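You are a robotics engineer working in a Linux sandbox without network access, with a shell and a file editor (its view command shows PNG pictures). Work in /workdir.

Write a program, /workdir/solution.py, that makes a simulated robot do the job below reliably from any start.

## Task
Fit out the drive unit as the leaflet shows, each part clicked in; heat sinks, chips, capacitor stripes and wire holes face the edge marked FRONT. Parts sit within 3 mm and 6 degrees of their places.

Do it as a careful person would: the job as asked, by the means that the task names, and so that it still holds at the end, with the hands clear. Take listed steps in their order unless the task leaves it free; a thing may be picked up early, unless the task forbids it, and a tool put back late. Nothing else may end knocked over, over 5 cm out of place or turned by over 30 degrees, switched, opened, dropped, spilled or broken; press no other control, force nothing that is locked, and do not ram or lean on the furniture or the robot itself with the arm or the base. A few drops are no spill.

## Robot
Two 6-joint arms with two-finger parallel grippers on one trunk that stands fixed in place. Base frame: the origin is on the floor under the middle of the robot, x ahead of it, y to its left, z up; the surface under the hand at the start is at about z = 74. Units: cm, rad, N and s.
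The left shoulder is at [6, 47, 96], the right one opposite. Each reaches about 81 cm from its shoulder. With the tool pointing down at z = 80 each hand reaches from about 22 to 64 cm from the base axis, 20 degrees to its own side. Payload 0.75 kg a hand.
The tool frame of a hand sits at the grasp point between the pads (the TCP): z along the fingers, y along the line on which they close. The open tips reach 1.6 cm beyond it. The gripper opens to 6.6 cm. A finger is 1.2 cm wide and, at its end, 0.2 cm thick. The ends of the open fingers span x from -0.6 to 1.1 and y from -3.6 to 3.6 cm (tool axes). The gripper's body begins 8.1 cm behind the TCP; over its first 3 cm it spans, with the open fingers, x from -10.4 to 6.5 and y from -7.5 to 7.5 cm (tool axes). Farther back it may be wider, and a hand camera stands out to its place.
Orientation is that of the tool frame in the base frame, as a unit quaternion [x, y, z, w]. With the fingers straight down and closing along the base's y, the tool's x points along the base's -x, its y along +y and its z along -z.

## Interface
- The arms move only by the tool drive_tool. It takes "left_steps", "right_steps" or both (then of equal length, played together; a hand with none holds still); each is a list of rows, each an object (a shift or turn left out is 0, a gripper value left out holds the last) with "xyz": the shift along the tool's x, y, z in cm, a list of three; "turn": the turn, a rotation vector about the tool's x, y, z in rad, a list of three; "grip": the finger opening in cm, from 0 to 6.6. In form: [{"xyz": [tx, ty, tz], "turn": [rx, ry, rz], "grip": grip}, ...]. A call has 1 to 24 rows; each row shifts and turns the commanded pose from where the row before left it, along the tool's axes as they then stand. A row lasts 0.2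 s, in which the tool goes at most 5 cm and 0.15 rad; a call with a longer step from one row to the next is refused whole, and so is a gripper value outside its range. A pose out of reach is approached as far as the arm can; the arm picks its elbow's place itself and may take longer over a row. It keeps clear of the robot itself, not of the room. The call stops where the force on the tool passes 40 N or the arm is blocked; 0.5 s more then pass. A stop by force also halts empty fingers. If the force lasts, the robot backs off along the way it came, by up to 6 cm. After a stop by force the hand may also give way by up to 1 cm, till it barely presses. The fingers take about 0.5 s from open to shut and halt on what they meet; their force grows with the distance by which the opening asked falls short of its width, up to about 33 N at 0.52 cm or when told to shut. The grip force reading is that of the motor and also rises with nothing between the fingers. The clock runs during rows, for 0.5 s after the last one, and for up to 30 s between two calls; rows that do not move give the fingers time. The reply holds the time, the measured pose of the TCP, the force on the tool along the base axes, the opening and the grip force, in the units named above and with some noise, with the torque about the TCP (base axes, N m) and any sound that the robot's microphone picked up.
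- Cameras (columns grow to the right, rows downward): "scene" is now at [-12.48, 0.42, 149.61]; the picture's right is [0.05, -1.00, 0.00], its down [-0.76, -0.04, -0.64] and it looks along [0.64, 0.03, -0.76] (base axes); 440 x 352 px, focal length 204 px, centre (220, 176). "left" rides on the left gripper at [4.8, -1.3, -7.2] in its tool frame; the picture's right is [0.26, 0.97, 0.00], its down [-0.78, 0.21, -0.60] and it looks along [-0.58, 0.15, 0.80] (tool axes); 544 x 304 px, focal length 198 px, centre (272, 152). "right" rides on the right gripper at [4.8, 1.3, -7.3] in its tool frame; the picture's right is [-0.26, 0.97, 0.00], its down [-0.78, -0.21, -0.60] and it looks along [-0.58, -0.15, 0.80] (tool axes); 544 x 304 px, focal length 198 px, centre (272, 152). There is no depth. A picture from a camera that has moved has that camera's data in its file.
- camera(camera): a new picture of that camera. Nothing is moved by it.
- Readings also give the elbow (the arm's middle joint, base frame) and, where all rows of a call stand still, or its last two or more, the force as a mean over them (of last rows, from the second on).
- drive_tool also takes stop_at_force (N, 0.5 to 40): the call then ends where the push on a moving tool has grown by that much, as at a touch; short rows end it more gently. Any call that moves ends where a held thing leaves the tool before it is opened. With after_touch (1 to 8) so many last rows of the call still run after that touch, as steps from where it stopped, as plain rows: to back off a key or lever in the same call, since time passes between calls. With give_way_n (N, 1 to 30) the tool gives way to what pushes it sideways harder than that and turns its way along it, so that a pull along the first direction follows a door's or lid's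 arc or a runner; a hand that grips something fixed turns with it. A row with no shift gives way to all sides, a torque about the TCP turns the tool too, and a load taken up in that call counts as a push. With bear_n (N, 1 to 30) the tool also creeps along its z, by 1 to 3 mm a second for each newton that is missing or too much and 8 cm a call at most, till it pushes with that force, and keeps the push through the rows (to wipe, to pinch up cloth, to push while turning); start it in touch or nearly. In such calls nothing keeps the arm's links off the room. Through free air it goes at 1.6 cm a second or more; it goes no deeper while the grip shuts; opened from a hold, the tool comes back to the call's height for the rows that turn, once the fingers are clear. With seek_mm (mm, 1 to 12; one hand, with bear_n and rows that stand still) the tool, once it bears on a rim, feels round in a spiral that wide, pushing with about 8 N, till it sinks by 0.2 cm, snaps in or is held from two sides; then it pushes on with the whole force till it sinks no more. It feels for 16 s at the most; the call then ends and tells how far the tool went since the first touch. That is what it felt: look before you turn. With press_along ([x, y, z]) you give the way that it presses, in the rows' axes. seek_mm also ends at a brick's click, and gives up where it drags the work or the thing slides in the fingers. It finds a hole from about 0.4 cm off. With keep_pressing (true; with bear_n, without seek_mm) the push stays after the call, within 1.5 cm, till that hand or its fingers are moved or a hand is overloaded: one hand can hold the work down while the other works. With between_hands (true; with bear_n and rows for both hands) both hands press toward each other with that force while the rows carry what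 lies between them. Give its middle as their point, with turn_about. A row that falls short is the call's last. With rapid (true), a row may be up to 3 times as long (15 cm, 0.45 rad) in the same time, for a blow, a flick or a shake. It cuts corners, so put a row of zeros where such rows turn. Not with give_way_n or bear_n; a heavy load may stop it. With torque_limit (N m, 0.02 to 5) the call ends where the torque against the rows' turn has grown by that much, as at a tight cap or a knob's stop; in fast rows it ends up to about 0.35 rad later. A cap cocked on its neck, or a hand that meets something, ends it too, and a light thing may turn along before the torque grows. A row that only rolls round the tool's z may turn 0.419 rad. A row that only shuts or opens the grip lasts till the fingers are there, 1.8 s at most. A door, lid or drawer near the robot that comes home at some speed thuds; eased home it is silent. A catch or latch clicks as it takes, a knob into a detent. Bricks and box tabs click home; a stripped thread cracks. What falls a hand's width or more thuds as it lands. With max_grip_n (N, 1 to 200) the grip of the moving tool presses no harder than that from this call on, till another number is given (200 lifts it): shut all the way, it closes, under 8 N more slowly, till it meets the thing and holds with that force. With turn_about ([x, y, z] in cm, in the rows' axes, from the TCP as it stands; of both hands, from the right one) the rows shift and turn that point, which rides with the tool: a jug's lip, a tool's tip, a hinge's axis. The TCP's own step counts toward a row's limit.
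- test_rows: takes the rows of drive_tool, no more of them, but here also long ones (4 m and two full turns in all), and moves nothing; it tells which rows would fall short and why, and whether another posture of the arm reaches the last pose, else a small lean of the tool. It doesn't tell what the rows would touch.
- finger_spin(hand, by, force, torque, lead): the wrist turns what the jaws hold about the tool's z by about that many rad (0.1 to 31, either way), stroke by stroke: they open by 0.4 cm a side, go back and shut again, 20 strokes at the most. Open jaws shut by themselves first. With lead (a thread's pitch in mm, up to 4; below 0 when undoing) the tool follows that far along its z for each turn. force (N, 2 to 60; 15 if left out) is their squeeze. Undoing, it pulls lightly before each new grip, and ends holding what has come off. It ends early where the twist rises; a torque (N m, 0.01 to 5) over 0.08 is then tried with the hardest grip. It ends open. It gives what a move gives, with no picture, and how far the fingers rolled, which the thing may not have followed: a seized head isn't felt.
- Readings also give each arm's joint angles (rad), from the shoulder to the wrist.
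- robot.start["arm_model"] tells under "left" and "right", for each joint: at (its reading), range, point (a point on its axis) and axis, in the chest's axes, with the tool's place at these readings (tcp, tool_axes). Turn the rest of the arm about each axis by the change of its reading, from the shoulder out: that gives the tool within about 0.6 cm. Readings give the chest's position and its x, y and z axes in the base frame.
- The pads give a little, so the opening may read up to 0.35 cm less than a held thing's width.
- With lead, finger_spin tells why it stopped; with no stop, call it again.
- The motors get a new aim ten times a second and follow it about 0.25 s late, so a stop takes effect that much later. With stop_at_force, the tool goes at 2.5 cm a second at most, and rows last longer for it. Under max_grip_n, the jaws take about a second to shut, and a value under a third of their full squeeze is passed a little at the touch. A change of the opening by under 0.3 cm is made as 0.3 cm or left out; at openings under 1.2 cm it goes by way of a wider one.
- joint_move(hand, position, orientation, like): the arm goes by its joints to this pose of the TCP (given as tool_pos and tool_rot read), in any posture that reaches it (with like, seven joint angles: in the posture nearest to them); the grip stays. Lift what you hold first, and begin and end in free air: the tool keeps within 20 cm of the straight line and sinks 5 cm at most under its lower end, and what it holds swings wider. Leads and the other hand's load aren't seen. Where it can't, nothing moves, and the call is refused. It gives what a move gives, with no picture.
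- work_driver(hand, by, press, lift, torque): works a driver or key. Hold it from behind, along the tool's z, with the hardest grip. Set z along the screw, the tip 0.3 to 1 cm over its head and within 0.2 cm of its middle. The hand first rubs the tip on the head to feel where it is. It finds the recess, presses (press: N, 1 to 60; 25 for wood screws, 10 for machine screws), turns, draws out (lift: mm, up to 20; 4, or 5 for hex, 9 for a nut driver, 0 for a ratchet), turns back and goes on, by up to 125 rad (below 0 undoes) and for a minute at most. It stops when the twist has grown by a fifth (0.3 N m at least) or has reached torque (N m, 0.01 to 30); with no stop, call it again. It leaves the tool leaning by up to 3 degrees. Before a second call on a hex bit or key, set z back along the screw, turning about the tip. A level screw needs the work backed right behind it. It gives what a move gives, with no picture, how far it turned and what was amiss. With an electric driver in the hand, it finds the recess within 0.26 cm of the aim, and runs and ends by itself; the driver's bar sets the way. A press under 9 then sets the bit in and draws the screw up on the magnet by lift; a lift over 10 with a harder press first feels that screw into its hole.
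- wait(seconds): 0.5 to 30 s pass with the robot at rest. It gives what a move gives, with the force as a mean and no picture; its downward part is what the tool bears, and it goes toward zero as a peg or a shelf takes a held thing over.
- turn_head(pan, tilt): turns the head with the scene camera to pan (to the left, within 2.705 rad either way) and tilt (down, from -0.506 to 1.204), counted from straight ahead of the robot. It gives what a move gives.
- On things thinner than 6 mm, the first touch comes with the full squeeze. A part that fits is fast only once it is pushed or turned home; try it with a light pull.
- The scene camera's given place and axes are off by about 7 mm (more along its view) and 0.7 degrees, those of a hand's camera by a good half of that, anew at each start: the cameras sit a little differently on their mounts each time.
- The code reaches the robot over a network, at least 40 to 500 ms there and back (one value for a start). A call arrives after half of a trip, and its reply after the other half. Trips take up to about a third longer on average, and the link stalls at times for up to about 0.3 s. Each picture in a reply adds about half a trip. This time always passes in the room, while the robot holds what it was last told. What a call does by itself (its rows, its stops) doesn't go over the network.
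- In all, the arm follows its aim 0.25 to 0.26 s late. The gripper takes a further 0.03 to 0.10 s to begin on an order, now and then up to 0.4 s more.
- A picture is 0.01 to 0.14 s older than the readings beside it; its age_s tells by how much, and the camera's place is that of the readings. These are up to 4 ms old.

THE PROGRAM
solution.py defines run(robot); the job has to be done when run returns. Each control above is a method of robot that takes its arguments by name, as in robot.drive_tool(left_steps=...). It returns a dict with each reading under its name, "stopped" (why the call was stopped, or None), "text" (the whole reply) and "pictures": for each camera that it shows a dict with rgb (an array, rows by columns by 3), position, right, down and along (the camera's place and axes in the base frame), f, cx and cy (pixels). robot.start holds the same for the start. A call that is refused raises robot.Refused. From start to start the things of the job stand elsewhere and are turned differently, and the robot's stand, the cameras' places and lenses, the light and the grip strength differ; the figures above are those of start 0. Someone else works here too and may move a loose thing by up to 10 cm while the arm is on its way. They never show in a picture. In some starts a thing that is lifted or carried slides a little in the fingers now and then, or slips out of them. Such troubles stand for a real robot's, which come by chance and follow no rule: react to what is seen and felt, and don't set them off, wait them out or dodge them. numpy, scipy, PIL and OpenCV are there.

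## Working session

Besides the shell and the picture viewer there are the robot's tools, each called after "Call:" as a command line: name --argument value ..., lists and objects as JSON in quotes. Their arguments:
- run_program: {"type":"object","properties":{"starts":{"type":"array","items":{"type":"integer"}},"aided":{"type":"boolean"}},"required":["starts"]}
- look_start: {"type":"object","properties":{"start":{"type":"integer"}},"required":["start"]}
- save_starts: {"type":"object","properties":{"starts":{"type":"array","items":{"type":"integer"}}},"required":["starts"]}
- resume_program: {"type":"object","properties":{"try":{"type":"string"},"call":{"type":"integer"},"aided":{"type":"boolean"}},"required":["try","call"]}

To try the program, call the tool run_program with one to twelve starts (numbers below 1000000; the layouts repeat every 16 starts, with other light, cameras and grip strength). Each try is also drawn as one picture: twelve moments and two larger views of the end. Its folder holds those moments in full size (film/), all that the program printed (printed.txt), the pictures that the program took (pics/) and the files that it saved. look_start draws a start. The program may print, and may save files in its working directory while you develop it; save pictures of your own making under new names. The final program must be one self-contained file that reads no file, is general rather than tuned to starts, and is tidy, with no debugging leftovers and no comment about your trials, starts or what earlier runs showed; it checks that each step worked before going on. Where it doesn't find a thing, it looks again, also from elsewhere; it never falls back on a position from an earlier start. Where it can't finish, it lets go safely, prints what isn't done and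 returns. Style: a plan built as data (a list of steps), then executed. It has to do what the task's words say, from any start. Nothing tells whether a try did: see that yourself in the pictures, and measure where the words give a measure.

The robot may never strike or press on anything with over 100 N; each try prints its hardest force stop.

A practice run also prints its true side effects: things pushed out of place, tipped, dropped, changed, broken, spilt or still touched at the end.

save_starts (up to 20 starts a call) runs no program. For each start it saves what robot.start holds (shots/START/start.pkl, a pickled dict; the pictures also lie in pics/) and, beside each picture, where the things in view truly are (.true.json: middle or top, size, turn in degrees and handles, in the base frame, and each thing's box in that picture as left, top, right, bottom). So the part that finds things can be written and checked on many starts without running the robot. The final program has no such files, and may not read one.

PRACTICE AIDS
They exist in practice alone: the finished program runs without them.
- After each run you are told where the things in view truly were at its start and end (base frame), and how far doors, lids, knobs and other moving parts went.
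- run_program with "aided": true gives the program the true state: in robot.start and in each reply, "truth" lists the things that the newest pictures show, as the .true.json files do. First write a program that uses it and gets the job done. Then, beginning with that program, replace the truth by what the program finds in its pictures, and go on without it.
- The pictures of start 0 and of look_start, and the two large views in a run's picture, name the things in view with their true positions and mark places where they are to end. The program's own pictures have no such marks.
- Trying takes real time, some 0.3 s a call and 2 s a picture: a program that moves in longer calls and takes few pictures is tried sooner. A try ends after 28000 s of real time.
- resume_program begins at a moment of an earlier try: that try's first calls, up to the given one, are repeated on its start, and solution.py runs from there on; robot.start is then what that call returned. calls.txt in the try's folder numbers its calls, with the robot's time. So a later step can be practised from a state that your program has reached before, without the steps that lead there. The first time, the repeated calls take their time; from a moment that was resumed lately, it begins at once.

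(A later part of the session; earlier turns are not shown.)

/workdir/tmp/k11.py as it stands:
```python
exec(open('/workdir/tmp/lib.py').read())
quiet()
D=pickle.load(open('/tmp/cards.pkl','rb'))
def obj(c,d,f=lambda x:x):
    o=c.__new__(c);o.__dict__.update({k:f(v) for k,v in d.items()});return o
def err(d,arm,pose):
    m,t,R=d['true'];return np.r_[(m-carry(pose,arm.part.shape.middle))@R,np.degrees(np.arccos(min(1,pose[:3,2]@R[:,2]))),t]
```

```bash
cd /workdir && cat src/a_geom.py src/b_shapes.py src/b_things.py
```

```text
"""Fits out the drive unit: finds each part, brings it to its socket and clicks it in."""
import itertools
import re
from collections import Counter, namedtuple
from contextlib import suppress
from copy import copy
from functools import cached_property, lru_cache, partial

import cv2
import numpy as np
from scipy import sparse
from scipy.spatial.distance import cdist
from scipy.spatial.transform import Rotation

cv2.setNumThreads(1)

# ---------------------------------------------------------------- geometry (cm, rad; poses are 4 x 4)

X, Y, Z = np.eye(3)
DEG = np.pi / 180
norm = np.linalg.norm


def rot_x(a):
    c, s = np.cos(a), np.sin(a)
    return np.array([[1, 0, 0], [0, c, -s], [0, s, c]])


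def rot_y(a):
    c, s = np.cos(a), np.sin(a)
    return np.array([[c, 0, s], [0, 1, 0], [-s, 0, c]])


def rot_z(a):
    c, s = np.cos(a), np.sin(a)
    return np.array([[c, -s, 0], [s, c, 0], [0, 0, 1]])


def rot_of(vector):
    return cv2.Rodrigues(np.asarray(vector, float))[0]


def vector_of(rot):
    return Rotation.from_matrix(rot).as_rotvec()


def pose_of(place=(0, 0, 0), rot=None):
    pose = np.eye(4)
    pose[:3, 3] = place
    if rot is not None:
        pose[:3, :3] = rot
    return pose


def inverse(pose):
    return pose_of(-pose[:3, 3] @ pose[:3, :3], pose[:3, :3].T)


def carry(pose, points):
    return np.asarray(points) @ pose[:3, :3].T + pose[:3, 3]


def shifted(pose, shift):
    return pose_of(pose[:3, 3] + shift, pose[:3, :3])


def level(pose):
    """The nearest pose that stands flat on the table."""
    return pose_of((*pose[:2, 3], TABLE), rot_z(np.arctan2(pose[1, 0], pose[0, 0])))


def stepped(pose, step):
    """The pose after a shift and a turn along its own axes."""
    return pose @ pose_of(step[:3], rot_of(step[3:]))


def step_between(start, end):
    rel = inverse(start) @ end
    return np.r_[rel[:3, 3], vector_of(rel[:3, :3])]


def apart(a, b):
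    """Distance and angle between two poses."""
    step = step_between(a, b)
    return norm(step[:3]), norm(step[3:])


def cross_matrix(v):
    return np.array([[0, -v[2], v[1]], [v[2], 0, -v[0]], [-v[1], v[0], 0]])


def adjoint(pose):
    """Turns a small step along the axes of a pose into one along the axes of its parent frame."""
    out = np.zeros((6, 6))
    out[:3, :3] = out[3:, 3:] = pose[:3, :3]
    out[:3, 3:] = cross_matrix(pose[:3, 3]) @ pose[:3, :3]
    return out


def belief(rot, shift, turn):
    """Information matrix of a pose with spreads given along the axes of its parent frame."""
    both = adjoint(pose_of(rot=rot))
    return both.T @ np.diag(np.r_[shift * np.ones(3), turn * np.ones(3)] ** -2.0) @ both


# ---------------------------------------------------------------- what the things look like

PAINT = dict(
    mat=(94, 118, 127), pcb=(60, 104, 62), black=(58, 59, 56), white=(200, 198, 182), gold=(190, 160, 75),
    steel=(170, 172, 153), leaf=(58, 112, 62), green=(78, 140, 80), orange=(200, 116, 52), red=(162, 51, 42),
    yellow=(192, 165, 42), blue=(48, 82, 138), navy=(56, 78, 116), tan=(132, 120, 82), copper=(150, 115, 48),
    hole=(20, 19, 16), sleeve=(54, 70, 76), fin=(80, 81, 76))


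class Shape:
    """A surface made of painted quadrilaterals; those of one patch share a shade."""

    def __init__(self):
        self.quads, self.patch, self.paints, self.dims = [], [], [], []

    def add(self, quads, paint, dim=1.0):
        self.quads += list(quads)
        self.patch += [len(self.paints)] * len(quads)
        self.paints.append(paint)
        self.dims.append(dim)

    def band(self, lower, upper, paint, share=1, dim=1.0):
        """The skin between two loops that run anticlockwise."""
        quads = np.stack([lower, np.roll(lower, -1, 0), np.roll(upper, -1, 0), upper], 1)
        for i in range(0, len(quads), share):
            self.add(quads[i:i + share], paint, dim)

    def cap(self, loop, paint, dim=1.0):
        last = len(loop) - 1
        self.add([loop[[i, i + 1, last - i - 1, last - i]] for i in range(len(loop) // 2 - 1)], paint, dim)

    def box(self, x, y, size, bottom, top, paint, lid=None):
        lower, upper = oblong(x, y, size, bottom), oblong(x, y, size, top)
        self.band(lower, upper, paint)
        self.cap(upper, lid or paint)
        self.cap(lower[::-1], paint)

    def well(self, outer, inner, top, paint, share=1):
        """A wall on the loop outer, round a floor whose edge is the loop inner."""
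        rims = [loop * (1, 1, 0) + top * Z for loop in (outer, inner)]
        self.band(outer, rims[0], paint, share)
        self.band(rims[0], rims[1], paint, len(outer))
        self.band(rims[1], inner, paint, share, 0.85)
        self.cap(inner, paint, 0.85)

    def join(self, other, pose):
        self.quads += list(carry(pose, other.quads))
        self.patch += list(other.patch + len(self.paints))
        self.paints += other.paints
        self.dims += other.dims

    def done(self, bevel=0.0):
        """Bevelled edges make a thing look smaller by that share."""
        q = np.array(self.quads, float)
        q -= bevel * (q - (q.min((0, 1)) + q.max((0, 1))) / 2)
        self.quads, self.patch = q, np.array(self.patch)
        normals = np.zeros((len(self.paints), 3))
        np.add.at(normals, self.patch, np.cross(q[:, 2] - q[:, 0], q[:, 3] - q[:, 1]))
        self.normals = normals / (norm(normals, axis=1, keepdims=True) + 1e-9)
        self.colours = np.array([PAINT[p] for p in self.paints]) * np.array(self.dims)[:, None]
        self.low, self.high = q.min((0, 1)), q.max((0, 1))
        self.middle = (self.low + self.high) / 2
        self.corners = np.array(list(itertools.product(*zip(self.low, self.high))))
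        return self


def oblong(x, y, size, z):
    return np.array([[-.5, -.5, 0], [.5, -.5, 0], [.5, .5, 0], [-.5, .5, 0]]) * (*size, 0) + (x, y, z)


def circle(x, y, radius, z, n=20):
    a = np.arange(n) * 2 * np.pi / n
    radius = radius * np.sqrt(2 * np.pi / n / np.sin(2 * np.pi / n))
    return np.c_[x + radius * np.cos(a), y + radius * np.sin(a), np.full(n, z)]


def front_face(x, y, width, bottom, top):
    return np.array([[-.5, 0, bottom], [.5, 0, bottom], [.5, 0, top], [-.5, 0, top]]) * (width, 0, 1) + (x, y, 0)


def card_shape(length, paint):
    shape = Shape()
    shape.box(0, 0, (length, 0.24), 1.0, 5.2, paint)
    shape.box(0, 0, (length - 1.4, 0.24), 0, 1.0, paint)
    if paint == 'tan':
        shape.box(0, -0.245, (4.2, 0.25), 1.9, 5.0, 'fin', 'white')
        for x in np.linspace(-2.03, 2.03, 9):
            shape.box(x, -0.745, (0.16, 0.75), 1.9, 5.0, 'fin', 'white')
    else:
        shape.box(-1.19, -0.27, (1.98, 0.3), 2.25, 4.38, 'black')
        shape.box(1.48, -0.27, (1.9, 0.3), 3.3, 4.38, 'black')
    return shape.done(0.012)


def relay_shape():
    shape = Shape()
    shape.box(0, 0, (1.8, 2.8), 0.6, 3.6, 'orange')
    for x, y in itertools.product((-0.46, 0.46), (-0.92, 0.92)):
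        shape.box(x, y, (0.5, 0.1), 0, 0.6, 'steel')
    return shape.done()


def capacitor_shape():
    shape = Shape()
    rings = (1.23, 0), (1.23, 3.86), (1.12, 3.98), (0.98, 3.98)
    loops = np.array([np.roll(circle(0, 0, radius, z, 16), 5, 0) for radius, z in rings])
    # The first two faces are the stripe.
    loops[:, 0], loops[:, 2] = loops[:, 0] @ rot_z(2.3 * DEG), loops[:, 2] @ rot_z(-2.3 * DEG)
    loops[:2, :3, :2] *= 1.028
    for lower, upper, paint, share in zip(loops, loops[1:], ('sleeve', 'black', 'black'), (2, 4, 16)):
        shape.band(lower, upper, paint, share)
    shape.paints[0] = 'steel'
    shape.cap(loops[-1], 'steel')
    shape.cap(loops[0][::-1], 'black')
    shape.box(0, -0.84, (0.95, 0.7), 3.9, 4.0, 'steel', 'white')
    return shape.done()


def foot_hidden(shape, cameras):
    """How poorly, from 0 to 1, cameras at these places in a part's frame see how it leans."""
    sights = cameras - shape.middle
    return np.clip(1 - norm(sights[..., :2], axis=-1) / norm(sights, axis=-1) / 0.45, 0, 1)


def stripe_hidden(cameras):
    """How poorly, from 0 to 1, cameras at these places in a capacitor's frame see which way round it is."""
    facing = -cameras[..., 1] / norm(cameras[..., :2], axis=-1)
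    steep = (cameras[..., 2] - 4) / norm(cameras - 4 * Z, axis=-1)
    return np.clip(2.5 * np.minimum(0.7 - facing, 0.75 - steep), 0, 1)


def choke_shape():
    shape = Shape()
    shape.box(0, 0, (2.8, 2.8), 0, 0.88, 'black')
    loops = [circle(0, 0, radius, z) for radius, z in ((1.25, 0.88), (1.25, 2.09), (0.52, 2.14))]
    shape.band(*loops[:2], 'copper', 2, 0.7)
    shape.band(*loops[1:], 'copper', 4)
    shape.cap(loops[2], 'hole')
    wire = np.array([[(x, -0.07, z), (x, 0.07, z)] for x, z in ((1.31, 0.88), (1.31, 2.15), (0.52, 2.2))])
    for lower, upper, dim in zip(wire, wire[1:], (0.4, 0.7)):
        for angles in np.split(0.046 + np.arange(24) * np.pi / 12, 8):
            shape.add([np.vstack([lower, upper[::-1]]) @ rot_z(-angle) for angle in angles], 'copper', dim)
    return shape.done()


def fuse_shape(paint):
    shape = Shape()
    shape.box(0, 0, (2.9, 0.86), 1.2, 3.3, paint)
    for x in (-0.83, 0.83):
        shape.box(x, 0, (0.85, 0.2), 0, 1.2, 'steel')
    for x in (-0.26, 0.26):
        shape.band(oblong(x, 0, (0.42, 0.62), 3.31), oblong(x, 0, (0.18, 0.42), 3.31), 'hole' if paint == 'yellow' else 'white', 4)
    return shape.done(0.02)


def block_shape(ways):
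    shape = Shape()
    shape.box(0, 0, (0.76 * ways + 0.2, 1.8), 0, 2.58, 'green')
    for x in (np.arange(ways) - (ways - 1) / 2) * 0.76:
        shape.cap(circle(x, 0.26, 0.23, 2.6, 8), 'steel')
        shape.add([front_face(x, -0.91, 0.46, 1.3, 2.05)], 'hole')
    return shape.done()


def tray_shape():
    shape = Shape()
    shape.box(0, 0, (21.2, 21.6), 0, 1.3, 'black')
    for side in (-1, 1):
        shape.box(11.25 * side, 0, (1.3, 21.6), 0, 0.4, 'black')
        for y in (-10.2, 10.2):
            shape.cap(circle(11.2 * side, y, 0.35, 0.55, 8), 'steel')
    return shape.done()


def leaflet_shape():
    shape = Shape()
    shape.add([[(0, 21, 0), (0, -21, 0), (13.2, -21, 26.5), (13.2, 21, 26.5)]], 'white')
    return shape.done()


def finger_loops(gap, side):
    """Sections through a finger in the tool's frame, from its tip back."""
    z = np.array([1.6, -1.0, -2.4, -3.2, -4.0, -4.6, -5.2, -5.7, -6.2, -6.8, -9.0])
    near = [0.735, 1.305, 1.604, 1.778, 1.918, 2.617, 2.746, 2.507, 1.951, 2.091, 1.082]
    far = -0.215 - 0.333 * (1.6 - z)
    inner, outer = -0.014 + 0.089 * (1.6 - z), np.minimum(0.134 + 0.403 * (1.6 - z), 2.465)
    return [oblong((a + b) / 2, side * (gap + c + d) / 2, (a - b, d - c), h)
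            for a, b, c, d, h in zip(near, far, inner, outer, z)]


def hand_shape(gap, sections=11, part=None, hold=None):
    """The fingers, from their tips back to a section, with what they hold."""
    shape = Shape()
    for side in (1, -1):
        loops = finger_loops(gap, side)[:sections]
        for upper, lower in zip(loops, loops[1:]):
            shape.band(lower, upper, 'black')
        shape.cap(loops[0], 'black')
    if part:
        shape.join(part.shape, hold)
    return shape.done()


# ---------------------------------------------------------------- the job

TABLE, PCB, FLOOR, SLOT_FLOOR = 74.0, 2.4, 2.6, 0.4
TIP, PADS = np.array([0.26, 0, 1.6]), np.array([0.26, 0, 1.1])
TRAY, LEAFLET = tray_shape(), leaflet_shape()
SLOTS = [('power card', -7, 8.6), ('power card', 0, 8.6), ('power card', 7, 8.6), ('control card', 3, 3.1)]
Socket = namedtuple('Socket', 'outer inner top paint contacts')
Kind = namedtuple('Kind', 'sort shape paint turns socket')
Step = namedtuple('Step', 'part x y')

KINDS = {
    'power card': Kind('card', card_shape(5.4, 'tan'), 'tan', 1, Socket((4.95, 1.2), (4.32, 0.54), 3.5, 'black', 0)),
    'control card': Kind('card', card_shape(6.2, 'navy'), 'navy', 1, Socket((5.78, 1.2), (5.1, 0.54), 3.5, 'white', 0)),
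    'relay': Kind('relay', relay_shape(), 'orange', 2, Socket((2.33, 3.32), (2.0, 3.0), 3.9, 'black', 0.45)),
    'capacitor': Kind('capacitor', capacitor_shape(), 'sleeve', 1, Socket((3.04, 3.04), (2.62, 2.62), 3.35, 'black', 0.62)),
    'choke': Kind('choke', choke_shape(), 'copper', 4, Socket((3.4, 3.4), (2.94, 2.94), 3.2, 'white', 0.7))}
for colour in ('blue', 'red', 'yellow'):
    KINDS[f'{colour} fuse'] = Kind('fuse', fuse_shape(colour), colour, 2, Socket((3.34, 1.14), (2.74, 0.52), 3.8, 'black', 0))
for count in (2, 3, 4, 5):
    KINDS[f'{count}-way terminal block'] = Kind('block', block_shape(count), 'green', 1, Socket(
        (0.76 * count + 0.74, 2.34), (0.76 * count + 0.4, 2.0), 3.4, 'leaf', 0.19 * count + 0.05))

# The leaflet's steps. Places are in the board's frame: x to the right seen from FRONT, y to the back.
PLAN = [
    Step('power card', -10.0, 7.2), Step('power card', -3.4, 7.2), Step('power card', 3.2, 7.2),
    Step('control card', 10.1, 7.2),
    Step('relay', -11.0, 2.2), Step('relay', -6.2, 2.2), Step('relay', -1.4, 2.2),
    Step('capacitor', 4.5, 2.4), Step('capacitor', 10.3, 2.4),
    Step('choke', 4.5, -2.4), Step('choke', 10.3, -2.4),
    Step('blue fuse', -11.0, -2.5), Step('red fuse', -6.2, -2.5), Step('yellow fuse', -1.4, -2.5),
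    Step('3-way terminal block', -10.8, -7.2), Step('5-way terminal block', -4.0, -7.2),
    Step('2-way terminal block', 2.5, -7.2), Step('4-way terminal block', 9.0, -7.2)]


def twins_of(kind):
    """The turns after which a part is the same as before."""
    return np.array([pose_of(rot=rot_z(2 * np.pi * i / kind.turns)) for i in range(kind.turns)])


def seat_of(step):
    return pose_of((step.x, step.y, FLOOR))


@lru_cache(None)
def board_shape(filled=()):
    """The drive unit with the parts of these steps in it."""
    shape = Shape()
    loops = [oblong(0, 0, size, z) for size, z in (
        ((27.7, 19.2), 1.0), ((27.7, 19.2), PCB - 0.2), ((27.56, 19.08), PCB - 0.2), ((27.56, 19.08), PCB))]
    for lower, upper, paint in zip(loops, loops[1:], ('fin', 'steel', 'leaf')):
        shape.band(lower, upper, paint)
    shape.cap(loops[-1], 'pcb')
    for x, y in itertools.product((-13.2, 0, 13.2), (-9.0, 9.0)):
        shape.band(circle(x, y, 0.29, PCB + 0.03, 8), circle(x, y, 0.1, PCB + 0.03, 8), 'steel', 8)
    for step in PLAN:
        kind, (_, x, y) = KINDS[step.part], step
        outer, inner, top, paint, contacts = kind.socket
        if kind.sort == 'capacitor':
            shape.well(circle(x, y, outer[0] / 2, PCB), circle(x, y, inner[0] / 2, FLOOR - 0.04), top, paint, 4)
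            shape.box(x, y - 1.69, (0.96, 0.79), PCB, 3.44, 'white')
        else:
            shape.well(oblong(x, y, outer, PCB), oblong(x, y, inner, FLOOR - 0.04), top, paint)
        if contacts:
            shape.add([oblong(x + side * contacts, y, (0.33, 0.83), FLOOR - 0.02) for side in (-1, 1)], 'gold')
        if step in filled:
            shape.join(kind.shape, seat_of(step))
    return shape.done()
```

```bash
cd /workdir && cat src/f_body.py src/e_room.py; cat tmp/dev.py
```

```text
# ---------------------------------------------------------------- moving

BACK_OFF, LIFT = 5.5, 6.0


class Setback(Exception):
    """Something did not go as meant; the step is taken up again from what is seen then."""


def eased(length):
    """Fractions of a way that is this many full rows long, starting and ending gently."""
    for count in itertools.count(1):
        speeds = np.minimum(np.minimum(np.arange(1, count + 1), np.arange(count, 0, -1)) / 3, 1)
        if speeds.sum() >= length:
            return np.cumsum(speeds) / speeds.sum()


class Body:
    """The two arms and their moves."""

    def __init__(self, robot, room):
        self.robot, self.room = robot, room
        self.arms = [Arm(name, robot.start) for name in ('left', 'right')]
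        self.chance, self.clicks, self.pops = np.random.default_rng(0), 0, []

    def other(self, arm):
        return self.arms[arm is self.arms[0]]

    def note(self, reply):
        for arm in self.arms:
            arm.note(reply)
            if reply['stopped']:
                arm.aim, arm.strain = arm.reading, np.zeros(6)
        self.clicks += 'snap' in reply['text']
        if re.search(r'\bpop\b', reply['text']):
            self.pops.append(min((arm.pose[:3, 3] for arm in self.arms), key=self.room.off_board))
        return reply

    def play(self, arm, rows, **options):
        try:
            return self.note(self.robot.drive_tool(**{f'{arm.name}_steps': rows}, **options))
        except self.robot.Refused as refusal:
            raise Setback(str(refusal)) from None

    def drive(self, arm, aims, grip=None):
        """Plays commanded poses, one to a row."""
        for first in range(0, len(aims), 24):
            poses = [arm.aim, *aims[first:first + 24]]
            steps = [step_between(a, b).tolist() for a, b in zip(poses, poses[1:])]
            rows = [dict(xyz=step[:3], turn=step[3:]) for step in steps]
            if grip is not None and first == 0:
                rows[0]['grip'] = float(grip)
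            reply = self.play(arm, rows)
            if reply['stopped']:
                raise Setback(reply['stopped'])
            if 'out of reach' in reply['text']:
                # A stop makes the commanded pose known again.
                arm.aim = arm.reading
                self.play(arm, [dict(xyz=[0, 0, -0.25])] * 4 + [dict(xyz=[0, 0, 0.25])] * 4, stop_at_force=0.5)
                raise Setback(f'the {arm.name} arm fell short')
            arm.aim = poses[-1]
            for change in np.diff(arm.angles(np.array(poses)), axis=0):
                arm.strain = np.clip(arm.strain + change, -PLAY, PLAY)
        return reply

    def grip(self, arm, gap, rows=1):
        return self.drive(arm, [arm.aim] * rows, gap)

    def line(self, start, end, speed):
        step = step_between(start, end)
        return [stepped(start, step * t) for t in eased(max(norm(step[:3]) / speed, norm(step[3:]) / 0.1))]

    def swing(self, arm, way):
        """Commanded poses along a way through joint angles."""
        aims = []
        for a, b in zip(way, way[1:]):
            samples = arm.counted(np.linspace(a, b, 9))
            length = 8 * max(max(d / 4.6, r / 0.142) for d, r in map(apart, samples, samples[1:]))
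            aims += list(arm.counted(a + eased(length)[:, None] * (b - a)))
        return aims

    def room_for(self, arm, joints, gap, boxes):
        """For each set of joint angles the gaps to the known things, to what may lie about and to the other arm."""
        other, balls = self.other(arm), arm_balls(arm, joints, gap)
        others = arm_balls(other, other.joints, other.gap)
        return np.stack([clearance(boxes, balls), clearance([CLUTTER], balls), gap_between(balls, others)], -1)

    def way_to(self, arm, start, goal, gap):
        """Joint angles to pass through so that the arm stays clear."""
        boxes = self.room.boxes()
        ends = np.minimum(self.room_for(arm, np.array([start, goal]), gap, boxes), 2.8)

        def shortfall(way):
            joints = np.vstack([np.linspace(a, b, 2 + int(np.abs(b - a) @ (30, 30, 20, 10, 10, 5))) for a, b in zip(way, way[1:])])
            places = arm.links(joints)[2][:, :3, 3]
            wanted = np.minimum(ends + 0.25 * cdist(places, places[[0, -1]])[..., None] - 0.3, 2.8).min(1)
            return (wanted - self.room_for(arm, joints, gap, boxes)).max()

        def raised(joints, by, fold):
            return np.clip(joints + (0, -by - fold, 1.6 * fold, 0, by - 0.6 * fold, 0), LOWEST, HIGHEST)

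        ways = [[start, goal]]
        for by, fold in ((0.1, 0), (0.1, 0.2), (0.22, 0), (0.22, 0.35), (0.35, 0.6)):
            a, b = raised(start, by, fold), raised(goal, by, fold)
            ways += [[start, b, goal], [start, a, goal], [start, a, b, goal]]
        for _ in range(25):
            a, b = (raised(j + self.chance.normal(0, 0.2, 6), *self.chance.uniform(0, 0.4, 2)) for j in (start, goal))
            ways.append([start, a, b, goal])
        tried = []
        for way in ways:
            tried.append(shortfall(way))
            if tried[-1] <= 0:
                break
        if min(tried) > 1.5:
            raise Setback(f'no clear way for the {arm.name} arm')
        return ways[np.argmin(tried)]

    def travel(self, arm, pose, grip=None):
        """Goes through free air to a pose, roughly."""
        start, goal = arm.angles(arm.aim) + arm.errors[:6], arm.joints_for(pose)
        if slack(goal) < -0.1:
            raise Setback(f'out of reach for the {arm.name} arm')
        way = self.way_to(arm, start, goal, arm.gap if grip is None else grip)
        self.drive(arm, self.swing(arm, way), grip)

    def glide(self, arm, pose, speed=1.5, grip=None):
        """Goes straight to a pose, commanding each soft joint as far ahead as it will trail."""
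        poses = [arm.reading] + self.line(arm.reading, arm.counted(arm.joints_for(pose)), speed)
        joints = arm.angles(np.array(poses))
        lead, strain, aims = arm.lead, arm.strain, []
        for before, after in zip(joints, joints[1:]):
            change = after - before
            strain = np.clip(strain + np.where(np.abs(change) > 0.001, 12 * change, 0), -PLAY, PLAY)
            aims += [before + lead + strain] * (not aims) + [after + lead + strain]
        return self.drive(arm, list(arm.links(np.array(aims))[2]), grip)

    def nudge(self, arm, change):
        """Turns joints a little, taking up their play first."""
        strain = np.clip(arm.strain + 8 * change, -PLAY, PLAY)
        return self.turn(arm, change + (strain - arm.strain) * (1, 0.75, 0, 1, 1, 1))

    def turn(self, arm, change, rows=1):
        joints = arm.angles(arm.aim) + np.linspace(0, change, rows + 1)[1:]
        return self.drive(arm, list(arm.links(joints)[2]))

    def relax(self, arm, lead):
        """Stops pushing, given the lead that the arm had in free air."""
        self.turn(arm, arm.angles(arm.reading) + lead - arm.angles(arm.aim), 3)
        arm.strain = np.zeros(6)

    def settle(self, arm, pose, point=TIP, within=(0.1, 0.1, 0.12), moves=8):
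        """Brings a point of the hand to where it would be at a pose, or as low as it gets without pushing."""
        lead, free = arm.lead, max(arm.push, 2.5)
        for move in range(moves):
            miss = carry(pose, point) - carry(arm.pose, point)
            off = miss / within / max(1, 0.4 * move)
            LOG('  settle', miss, dstep(arm.pose, pose)[3:])  #D
            if norm(miss / (0.4, 0.4, 0.9)) > 1 or apart(arm.pose, pose)[1] > 2 * DEG:
                self.glide(arm, pose, 1.0)
            elif norm(off[:2]) > 1 or abs(off[2]) > 1:
                self.nudge(arm, arm.change_for(point, miss if abs(off[2]) > 1 else miss[:2]))
            else:
                break
            above = (carry(arm.pose, point) - carry(pose, point))[2]
            if arm.push > free + 4.5:
                LOG('  touch', arm.push, above)  #D
                self.relax(arm, lead)
                pose = shifted(pose, np.clip(above + 0.08, 0.08, 0.8) * Z)
        if norm((carry(pose, point) - carry(arm.pose, point)) / np.add(within, (0.5, 0.5, 0.9))) > 1:
            raise Setback(f'the {arm.name} hand does not get to its place')

    def press(self, arm, foot, goal, force, beyond=1.0, rim=-1.0, free=np.inf):
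        """Steers a point of the hand down past a rim to a goal and pushes until it clicks, up to a force and a depth.

        It gives up where it is held up above the height down to which the way should be free.
        """
        sink, push = arm.change_for(foot, -Z), -arm.slopes(foot)[2] / STIFFNESS
        lead, spring, clicks = arm.lead, sink[1] / push[1], self.clicks
        load, share, pauses, owed = 0.0, 0.8, 5, -0.5 * arm.strain * (0, 0, 1, 0, 0, 0)
        for _ in range(32):
            miss = goal - carry(arm.pose, foot)
            steering = load < 4 and -miss[2] > rim - 0.35
            step = 0.22 if steering else 0.3 if load < 5 else 0.45
            if steering and pauses and -miss[2] < rim + 0.45 and norm(miss[:2]) > 0.14:
                step, pauses = 0.04, pauses - 1
            aside = arm.change_for(foot, 0.75 * miss[:2] * steering)
            play = np.clip(arm.strain + 8 * aside, -PLAY, PLAY) - arm.strain
            ahead = step * (share * sink + (1 - share) * spring * push * (load > 1))
            change = aside + play * (1, 0, 0, 0, 0, 0) + owed + ahead
            change[1] = step * sink[1]
            self.turn(arm, change, 2)
            felt, sunk = arm.push - 2, goal[2] - miss[2] - carry(arm.pose, foot)[2]
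            gained = max(0.0, min(load + (step - sunk) * spring, felt)) - load
            load, share = load + gained, np.clip(sunk / step, 0.15, 0.9) if step > 0.1 else 0.7
            owed = gained * push + (sunk * sink - ahead) * (not steering)
            LOG('  press', carry(arm.pose, foot) - goal, 'load', load, felt, step)  #D
            held_up = load > 9 and -miss[2] - sunk > free
            if self.clicks > clicks or held_up or load > force or felt > force + 6 or miss[2] + sunk > beyond:
                break
        self.relax(arm, lead)

    def lift(self, arm):
        """Raises a hand, first with a light pull; tells whether what it holds came along."""
        start, lead = arm.pose, arm.lead
        pull, rest = partial(self.glide, arm, shifted(start, 1.3 * Z)), partial(self.relax, arm, lead)
        for move in (pull, pull, rest) * 2:
            move()
            if arm.pose[2, 3] > start[2, 3] + 0.55:
                self.glide(arm, shifted(start, LIFT * Z))
                return True
        return False

    def viewpoint(self, arm, place, distance=10.0, unlike=()):
        """A clear pose from which the arm's camera sees a place, not along the given lines of sight; or None."""
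        away = place - arm.shoulder
        tilts, spins = (a.ravel() * DEG for a in np.meshgrid(np.arange(-15, 76, 15), np.arange(0, 360, 20)))
        rots = rot_z(np.arctan2(away[1], away[0])) @ turns(1, -tilts) @ turns(2, spins) @ DOWN
        poses = poses_of(place - rots @ (0.9 - 0.08 * distance, 0, distance), rots)
        joints = arm.joints_for(poses)
        costs = 3 * tilts ** 2 + 0.4 * np.abs(joints - arm.joints).max(1)
        sights = place - (poses @ arm.mount)[:, :3, 3]
        for sight in unlike:
            costs += 25 * (sights @ sight / norm(sights, axis=1) / norm(sight) - 0.8).clip(0)
        boxes = self.room.boxes()
        for i in np.argsort(costs):
            if slack(joints[i]) > 0 and self.room_for(arm, joints[i], arm.gap, boxes).min() > 2.4:
                return poses[i]
        return None

    def park(self, arm, grip=None):
        pose = pose_of((33, 46 * arm.side, 97), DOWN)
        if apart(arm.pose, pose)[0] > 5:
            self.travel(arm, pose, grip)


# ---------------------------------------------------------------- keeping clear

Box = namedtuple('Box', 'pose half')


def box_of(pose, low, high):
    low, high = np.asarray(low, float), np.asarray(high, float)
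    return Box(pose @ pose_of((low + high) / 2), (high - low) / 2)


def boxes_of(kind, pose):
    low, high = kind.shape.low, kind.shape.high
    if kind.sort == 'card':
        return [box_of(pose, (low[0], -high[1], 0), high), box_of(pose, low + (0.6, 0, 1.9), high - (0.6, 0, 0.2))]
    return [box_of(pose, low, high)]


def quads_of(box):
    shape = Shape()
    shape.box(0, 0, 2 * box.half[:2], -box.half[2], box.half[2], 'white')
    return carry(box.pose, shape.quads)


BENCH = box_of(np.eye(4), (-50, -150, 0), (150, 150, TABLE))
STAND = box_of(np.eye(4), (-40, -70, 60), (16.8, 70, 84))
# The stand with the margin that the robot keeps from it, its posts, and the limits of the bench to both sides.
FIXTURES = [box_of(np.eye(4), (-40, -70, 0), (18.1, 70, 84.5))]
FIXTURES += [box_of(pose_of((x, y, 0)), (-6, -6, 80), (6, 6, top)) for x, y, top in ((6, 47, 100), (6, -47, 100), (-12, 0, 155))]
FIXTURES += [box_of(pose_of((0, y, 0)), (-50, -20, 0), (150, 20, 200)) for y in (-83, 83)]
CLUTTER = box_of(np.eye(4), (-50, -150, 0), (150, 150, TABLE + 4))


def distances(box, points):
    """How far points lie outside a box; inside, below 0."""
    beyond = np.abs((points - box.pose[:3, 3]) @ box.pose[:3, :3]) - box.half
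    return norm(np.maximum(beyond, 0), axis=-1) + np.minimum(beyond.max(-1), 0)


def clearance(boxes, balls, far=3.0):
    """The least gap, up to far, between the boxes and each set of balls (x, y, z, radius)."""
    flat = balls.reshape(-1, 4)
    gaps = np.full(len(flat), far)
    low, high = (np.ascontiguousarray((flat[:, :3] + sign * (flat[:, 3:] + far)).T) for sign in (-1, 1))
    for box in boxes:
        middle, extent = box.pose[:3, 3:], (np.abs(box.pose[:3, :3]) @ box.half)[:, None]
        near = np.flatnonzero(((low < middle + extent) & (high > middle - extent)).all(0))
        gaps[near] = np.minimum(gaps[near], distances(box, flat[near, :3]) - flat[near, 3])
    return gaps.reshape(balls.shape[:-1]).min(-1, initial=far)


def gap_between(balls, others):
    """The least gap between each set of balls and one other set."""
    return (cdist(balls.reshape(-1, 4)[:, :3], others[:, :3]) - others[:, 3] - balls.reshape(-1, 4)[:, 3:]).reshape(
        balls.shape[:-2] + (-1,)).min(-1)


def placed(poses, balls):
    middles = balls[..., :3] @ np.swapaxes(poses[..., :3, :3], -1, -2) + poses[..., None, :3, 3]
    return np.concatenate([middles, np.broadcast_to(balls[..., 3:], middles.shape[:-1] + (1,))], -1)


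@lru_cache(None)
def shut_hand(side):
    """Balls that cover the gripper, with a margin round its body but none at the fingertips, and how they open."""
    balls = [(x, 0, z, 3.9, 0) for x in (-8.3, -4.5) for z in (-11.2, -13.5)]
    balls += [(0, y, -10.4, 3.4, 0) for y in (-5.6, -2.8, 0, 2.8, 5.6)]
    balls += [(5.2, -1.4 * side, -8.6, 2.1, 0), (3.5, -0.8 * side, -11.5, 2.8, 0), (0, 0, -14, 4.2, 0), (0, 0, -17, 4.2, 0)]
    loops = finger_loops(0, 1)
    for loop in [loops[0] + (loops[1] - loops[0]) * t for t in (0, 0.25, 0.5, 0.75, 1, 1.3)] + loops[2:10:2]:
        points = np.vstack([loop, (loop[0] + loop[1]) / 2, (loop[2] + loop[3]) / 2])
        balls += [(x, y * finger, z, 0.05 * (1.6 - z), finger / 2) for x, y, z in points for finger in (1, -1)]
    for loop, edge, finger in itertools.product(loops[1:5] + loops[6:7], (1, -1), (1, -1)):
        (x, y, z), (wide, thick, _) = loop.mean(0), np.ptp(loop, axis=0) / 2
        balls.append((x + edge * (wide - thick), y * finger, z, 1.4 * thick, finger / 2))
    return np.array(balls)[:, :4], np.array(balls)[:, 4:] * (0, 1, 0, 0)


BODY, TIPS = np.s_[:13], np.s_[13:85]


def hand_balls(side, gaps, which=np.s_[:]):
    balls, opening = shut_hand(side)
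    return balls[which] + np.asarray(gaps)[..., None, None] * opening[which]


def part_balls(shape):
    grid = np.array(list(itertools.product(*np.linspace(shape.low, shape.high, 3).T)))
    return np.c_[grid, np.zeros(len(grid))]


def link_balls(arm, joints):
    elbow, wrist, _ = arm.links(joints)
    middles = [arm.shoulder + (elbow - arm.shoulder) * t for t in (0.6, 0.8)]
    middles = np.stack(middles + [elbow + (wrist - elbow) * t for t in np.linspace(0, 1, 7)], -2)
    return np.concatenate([middles, np.full(middles.shape[:-1] + (1,), 5.5)], -1)


def arm_balls(arm, joints, gap):
    """Balls that cover an arm, its gripper and what it holds."""
    balls = hand_balls(arm.side, gap)
    if arm.part:
        balls = np.vstack([balls, placed(arm.hold, part_balls(arm.part.shape))])
    return np.concatenate([placed(pose_of(arm.errors[6:9]) @ arm.links(joints)[2], balls), link_balls(arm, joints)], -2)


class Part:
    """A loose part with its pose and the information on that pose."""

    def __init__(self, name, pose, info):
        self.name, self.pose, self.info = name, pose, info
        self.kind, self.shape = KINDS[name], KINDS[name].shape
        self.score, self.rivals, self.looks, self.sunk, self.hopeless = 0.0, [], 0, 0.0, False

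    @property
    def middle(self):
        return carry(self.pose, self.shape.middle)

    def turned(self, angle):
        return pose_of(self.middle, rot_z(angle)) @ pose_of(-self.middle) @ self.pose

    def like(self, other, angle, height=0.35):
        return (self.name == other.name and abs(self.middle[2] - other.middle[2]) < height
                and min(apart(pose, other.pose)[1] for pose in self.pose @ twins_of(self.kind)) < angle)


class Room:
    """What is known about the things on the bench."""

    def __init__(self):
        self.board = self.tray = None
        self.leaflet, self.parts, self.filled = [], [], ()
        # Tool poses at which something has gone wrong in the present step.
        self.snags = []

    def mark(self, step, filled):
        self.filled = tuple(other for other in PLAN if (filled if other == step else other in self.filled))

    def supports(self):
        """Boxes for what a part can lie on."""
        boxes = [BENCH]
        if self.tray is not None:
            boxes += [box_of(self.tray, (-x, -10.8, 0), (x, 10.8, z)) for x, z in ((10.6, 1.3), (11.9, 0.4))]
        if self.board is not None:
            boxes.append(box_of(self.board, (-13.9, -9.65, 0), (13.9, 9.65, PCB)))
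            for step in PLAN:
                kind, seat = KINDS[step.part], self.board @ seat_of(step)
                x, y = np.array(kind.socket.outer) / 2
                boxes.append(box_of(seat, (-x, -y, -0.2), (x, y, kind.socket.top - FLOOR)))
                if step in self.filled:
                    boxes += boxes_of(kind, seat)
        return boxes

    def boxes(self, without=None):
        loose = [box for part in self.parts if part is not without for box in boxes_of(part.kind, part.pose)]
        return FIXTURES + self.leaflet + self.supports() + loose

    def heights(self, places):
        """The height of the support at each place."""
        tops = np.full(len(places), TABLE)
        for box in self.supports():
            over = (np.abs((places - box.pose[:3, 3]) @ box.pose[:3, :2]) < box.half[:2]).all(1)
            tops = np.maximum(tops, over * (box.pose[2, 3] + box.half[2]))
        return tops

    def lying(self, name, pose):
        """A part at a rough pose; it may lean where its support is uneven."""
        kind = KINDS[name]
        middle = kind.shape.middle
        uneven = np.ptp(self.heights(carry(pose, middle + 1.1 * (part_balls(kind.shape)[:, :3] - middle)))) > 0.1
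        lean = 0.2 if uneven or kind.sort == 'card' else 0.008
        info = belief(pose[:3, :3], (0.6, 0.6, 0.4 if uneven else 0.2), (lean, lean, 0.2))
        if kind.sort == 'card' and pose[2, 2] > 0.9:
            info = belief(np.eye(3), (0.6, 0.6, 0.2), (0.02, 0.005, 0.2))
        about = adjoint(pose_of(-middle))
        return Part(name, pose, about.T @ info @ about)

    def add(self, part):
        """Lists a part as resting on its support, and keeps how much lower it was seen."""
        corners = carry(part.pose, part.shape.quads.reshape(-1, 3))
        sunk = (np.minimum(self.heights(corners), self.heights(0.6 * corners + 0.4 * part.middle)) - corners[:, 2]).max()
        if part.kind.sort == 'card' and part.pose[2, 2] > 0.9:
            sunk = TABLE + SLOT_FLOOR - part.pose[2, 3]
        part.sunk = sunk if abs(sunk) < 1.2 else 0.0
        for rival in part.rivals:
            rival.pose = shifted(rival.pose, part.sunk * Z)
        self.parts.append(part)

    def put(self, name, pose):
        """Lists a part that has been left at a pose."""
        part = self.lying(name, pose)
        part.score, part.rivals = 1.0, [part]
        self.add(part)
        return part

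    def off_board(self, places):
        """How far places lie beside the board."""
        return distances(box_of(self.board, (-14, -10, -50), (14, 10, 50)), places)

    def shape(self):
        shape = Shape()
        shape.cap(oblong(50, 0, (200, 300), TABLE), 'mat')
        shape.band(*(carry(self.board, oblong(0, 0, size, z)) for size, z in (((28.5, 20), 0), ((27.7, 19.2), 1))), 'fin')
        shape.join(board_shape(self.filled), self.board)
        if self.tray is not None:
            shape.join(TRAY, self.tray)
        for part in self.parts:
            shape.join(part.shape, part.pose)
        return shape.done()


import pickle,time,os
np.set_printoptions(precision=2,suppress=True,linewidth=200)
class Rec:
    def __init__(s,robot):
        s.r=robot;s.start=robot.start;s.Refused=robot.Refused;s.f=open('rec.pkl','wb');s.n=0;s.last=robot.start;s.seen=list(robot.start.get('truth',[]))
        pickle.dump(('start',{},robot.start),s.f);s.t=0
    def __getattr__(s,name):
        def call(**k):
            r=getattr(s.r,name)(**k);s.n+=1;pickle.dump((name,k,r),s.f);s.f.flush()
            if 'time' in r:s.last=r;s.t=r['time']
            if 'truth' in r:s.truth=r['truth']
            x=[l for l in r.get('text','').split('\n') if l and not l.startswith(('time','left_','right_','chest','head','left joints','right joints','stops so'))]
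            if x and name!='camera':LOG('   <<',x)
            return r
        return call
LOGF=None
def LOG(*a):
    global LOGF
    if LOGF is None:LOGF=open('log.txt','w')
    print('%d %.0f'%(REC.n,REC.t),*[round(float(x),2) if isinstance(x,(float,np.floating)) else x for x in a],file=LOGF,flush=True)
def dstep(a,b):
    s=step_between(a,b);s[3:]/=DEG;return s
def overlay(view,shape,pose,S=2,im=None,col=(255,0,255)):
    if im is None: im=cv2.resize((255*(view.rgb/255.)**.75).astype('uint8'),None,fx=S,fy=S,interpolation=cv2.INTER_CUBIC)
    ids=np.r_[0,shape.patch+1][draw(carry(pose,shape.quads),view.f*S,view.cx*S,view.cy*S,view.width*S,view.height*S)[0]]
    e=(ids!=np.roll(ids,1,0))|(ids!=np.roll(ids,1,1)); im[e]=im[e]*.5+np.array(col)*.5
    return im
def SAVE(name,im):
    os.makedirs('dbg',exist_ok=True);cv2.imwrite(f'dbg/{REC.n:04d}_{name}.jpg',im[...,::-1],[1,88])
def tname(n):
    for a,b in(('two',2),('three',3),('four',4),('five',5)):n=n.replace(a,str(b))
    return n
def gname(G,i=...):
    P=G.poses[i];return 'close%s along%s tip%s'%(P[:3,1].round(1)+0,P[:3,2].round(2)+0,carry(P,TIP).round(1)+0)
def print(*a,**k):
    import builtins
    if not a or not isinstance(a[0],Setback):builtins.print(*a,**k)
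def record(robot):
    global REC,TRIES
    TRIES=10
    REC=Rec(robot);return REC
def truly(step,arm):
    if 'truth' not in REC.start:return ''
    REC.camera(camera=arm.name)
    T=getattr(REC,'truth',[]);b=[t for t in T if t['name']=='drive unit']
    if not b:return ''
    S=inverse(pose_of((*b[0]['centre'][:2],74),rot_z(b[0]['yaw']*DEG))@seat_of(step))
    return [('true',carry(S,t['centre'])-t['size'][2]/2*Z,(t['yaw']-b[0]['yaw']+45)%90-45,t['tilt']) for t in T if tname(t['name'])==step.part and norm(carry(S,t['centre'])[:2])<2]
def freeze(o):
    if isinstance(o,Part):return ('Part',{k:freeze(v) for k,v in o.__dict__.items() if k not in('kind','shape','rivals')},[None if r is o else (r.name,r.pose,r.info,r.score) for r in o.rivals])
    if isinstance(o,(Box,Step)):return (type(o).__name__,tuple(o))
    if isinstance(o,(list,tuple)):return ('list' if isinstance(o,list) else 'tuple',[freeze(x) for x in o])
    return ('raw',o)
SNAPF=None
def SNAP(eyes):
    global SNAPF
    if SNAPF is None:SNAPF=open('snap.pkl','wb')
    b=eyes.body
    pickle.dump((REC.n,[{k:freeze(v) for k,v in o.__dict__.items() if k not in('body','robot','room','arms')} for o in (eyes,b,b.room,*b.arms)]),SNAPF);SNAPF.flush()
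```

```bash
cd /workdir && grep -n "STEP" runs/029_start117/log.txt | sed -n 4,5p; awk '/STEP.*control card/{f=1} /STEP.*relay/{f=0} f' runs/029_start117/log.txt | grep -v -E "settle|press|board" | cut -c1-220 | head -70; cat tmp/k15.py
```

```text
266:190 277 STEP Step(part='control card', x=10.1, y=7.2) cpu 29.88
433:346 494 STEP Step(part='relay', x=-11.0, y=2.2) cpu 50.89
190 277 STEP Step(part='control card', x=10.1, y=7.2) cpu 29.88
190 277  plan 1 6.41 pick 0.43 skew 0.0 left close[ 0. -1.  0.] along[ 0.61  0.   -0.79] tip[-1.3 -0.1  3.5]
193 286   tray 0.67 [ 0.15 -0.13  0.37 -0.58  0.05 -0.28]
193 286   wanted ('control card', 0.86, 2.2, array([ 0.02,  0.04,  0.23, -1.91,  0.01,  0.07]), 2)
193 286   gone []
193 286  make sure control card [1.0, 0.84]
195 289   tray 0.94 [ 0.36 -0.14  0.39  0.04 -0.07 -0.26]
195 289   wanted ('control card', 0.95, 2.5, array([ 0.18, -0.03,  0.07,  0.7 ,  0.31, -0.13]), 2)
195 289   gone []
195 289  make sure control card [1.0, 0.91]
197 293   tray 0.86 [-0.24 -0.27  0.41 -0.31 -0.06 -0.  ]
197 293   wanted ('control card', 0.78, 3.1, array([-0.1 ,  0.09,  0.03,  1.4 , -0.85, -0.25]), 1)
197 293   gone []
197 293  plan 1 6.43 pick 0.45 skew 0.0 left close[ 0. -1.  0.] along[ 0.61  0.   -0.79] tip[-1.3 -0.1  3.5]
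199 300   tray 0.85 [0.   0.3  0.45 0.12 0.87 0.03]
199 300   wanted ('control card', 0.92, 2.7, array([ 0.14, -0.09, -0.05, -1.02, -1.49,  0.48]), 1)
199 300   gone []
199 300   cost 0.45 0.48 sunk 0.05
205 307   shut 0.42 0.51 [ 0.03 -0.02 -0.08  0.3   0.39  0.03]
208 311   hold firm 0.81 2712 loose 0.82 2691 [ 0.07 -0.01 -0.14  0.19  0.59 -0.08]
208 311  move 1 5.15 971
208 311  meeting 0.97 [31.59 11.52 83.05]
210 314   hold firm 0.86 2817 loose 0.87 2909 [-0.33  0.05  0.28  0.04  2.9  -0.42]
213 323   offered 0.67 [ 0.87  0.31 -0.46  1.62 -0.33 -0.5 ]
216 325   offered 0.59 [ 0.15 -0.   -0.14  0.04 -0.21 -0.37]
222 332   shut 0.42 0.51 [-0.1  -0.06  0.06 -0.66  0.21 -0.25]
226 337   hold firm 0.8 1869 loose 0.8 1897 [ 0.17  0.03  0.37 -0.26 -0.84  0.13]
226 337  move 0 1.19 0
229 348   hold firm 0.72 2171 loose 0.73 2201 [ 0.17  0.01 -0.1   0.25 -5.11  0.81]
232 352   hold firm 0.8 2027 loose 0.82 1939 [ 0.46  0.01 -0.04  0.17 -8.    1.42]
233 353   over [ 0.04  0.03  1.82  0.25 -0.17  0.21]
242 362   SEEN control card False [-0.06  0.05  1.06  0.02  0.31 -0.55] lean 37.22 [('true', array([-1.1, -0.5,  1. ]), -1.0, 4)]
242 362   HIGHER 0.0 -1.61
264 384   SEEN control card False [ 0.59  0.29 -0.13 -0.7   0.66 -1.66] lean 37.3 [('true', array([-0.5, -0.2,  0.5]), -1.0, 15)]
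266 387 SETBACK the control card did not click in
270 392   hold firm 0.57 602 loose 0.81 2267 [-0.41  0.04  0.95 -0.9  -0.65  0.15]
270 392   hold firm 0.81 2267 loose 0.88 2533 [-0.51 -0.02 -0.16  0.01  7.21 -0.73]
270 392   INSPECTED [-1.17 -0.3   1.   -5.08  8.51  1.87]
270 392  move 0 2.99 0
272 400   hold firm 0.51 1540 loose 0.57 1635 [-0.   -0.02 -0.29  0.2  -0.89  0.03]
274 402   hold firm 0.75 1812 loose 0.76 1924 [ 0.28  0.07 -0.26  0.97 -5.19  0.74]
275 404   over [-0.01  0.07  1.74 -0.46 -0.12 -0.14]
299 427   SEEN control card False [ 0.09  0.07  0.62 -0.19  0.   -0.55] lean 29.55 [('true', array([-0.2, -0.4,  0.5]), -1.0, 12)]
301 431 SETBACK the control card did not click in
305 436   hold firm 0.83 2201 loose 0.83 2226 [ 0.06  0.    0.07 -0.07 -0.56  0.12]
305 436   hold firm 0.83 2201 loose 0.85 2304 [-0.05  0.    0.04 -0.07  1.16 -0.04]
305 436   INSPECTED [ 0.   -0.02  0.27 -0.59  2.41  0.81]
305 436  move 1 4.53 0
307 443   hold firm 0.55 1474 loose 0.63 1630 [ 0.16 -0.02 -0.37  0.35 -3.99  0.28]
309 446   hold firm 0.7 1896 loose 0.73 2236 [-0.67 -0.05 -0.74  0.54  4.81 -0.42]
310 448   over [ 0.03 -0.05  1.7  -0.1  -0.04  0.  ]
317 454   SEEN control card False [-0.72 -0.18  1.44  0.26  0.49 -0.22] lean 28.95 [('true', array([-0.9, -0.8,  1. ]), -1.0, 3)]
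319 458 SETBACK the control card did not click in
323 463   hold firm 0.89 2654 loose 0.9 2592 [-0.31 -0.01 -0.25  0.11  2.63 -0.22]
323 463   hold firm 0.89 2654 loose 0.87 2456 [ 0.33  0.01  0.1   0.07 -5.35  0.4 ]
323 463   INSPECTED [ 0.21 -0.33 -0.1  -3.99 -3.72 -0.35]
323 463  move 1 5.91 0
325 471   hold firm 0.56 1378 loose 0.6 1484 [ 0.33 -0.01 -0.36  0.4  -6.14  0.16]
327 473   hold firm 0.67 1719 loose 0.75 1797 [ 0.35  0.02 -0.48  0.68 -6.24  0.87]
328 475   over [ 0.08 -0.03  1.69 -0.01 -0.23 -0.49]
342 489    << ['heard: snap']
344 490   SEEN control card True [ 0.23  0.04  0.41 -0.04 -0.47 -0.72] lean 32.58 [('true', array([ 0.2, -0.4,  0.1]), -1.0, 2)]
exec(open('/workdir/tmp/k11.py').read())
def climb(arm,v,reach):
    old=arm.hold;best=fit_held(arm,v,.4,.4);first=best.evidence()
    for by in reach:
        base=best.pose
        for a in range(8):
            arm.hold=arm.mount@base@pose_of(rot_y(a*np.pi/4)@X*by)
            f=fit_held(arm,v,.4,.4)
            if f.evidence()>best.evidence()+40:best=f
    arm.hold=old;return best
E=[];t=time.time()
for d in D:
    if d['what']=='hold' and d['true'] and d['name']=='control card' and d['true'][1]<=4:
        arm,v=obj(Arm,d['arm'],thaw),obj(View,d['view']);f=fit_held(arm,v,.4,.4);e=err(d,arm,f.pose)
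        g=climb(arm,v,(.7,.35));e2=err(d,arm,g.pose)
        h=fit_held(arm,v,4,.5,itertools.product(np.linspace(-1,1,5),np.linspace(-1,1,5),[0]));e3=err(d,arm,h.pose)
        E.append([norm(x[[0,2]]) for x in(e,e2,e3)]+[abs(x[0]) for x in (e,e2,e3)])
        if max(E[-1])>.3:print(d['run'],d['n'],e[[0,2]],round(f.evidence()),'->',e2[[0,2]],round(g.evidence()),'|',e3[[0,2]],round(h.evidence()))
print(np.mean(E,0),(np.array(E)>.3).sum(0),len(E),time.time()-t)
```

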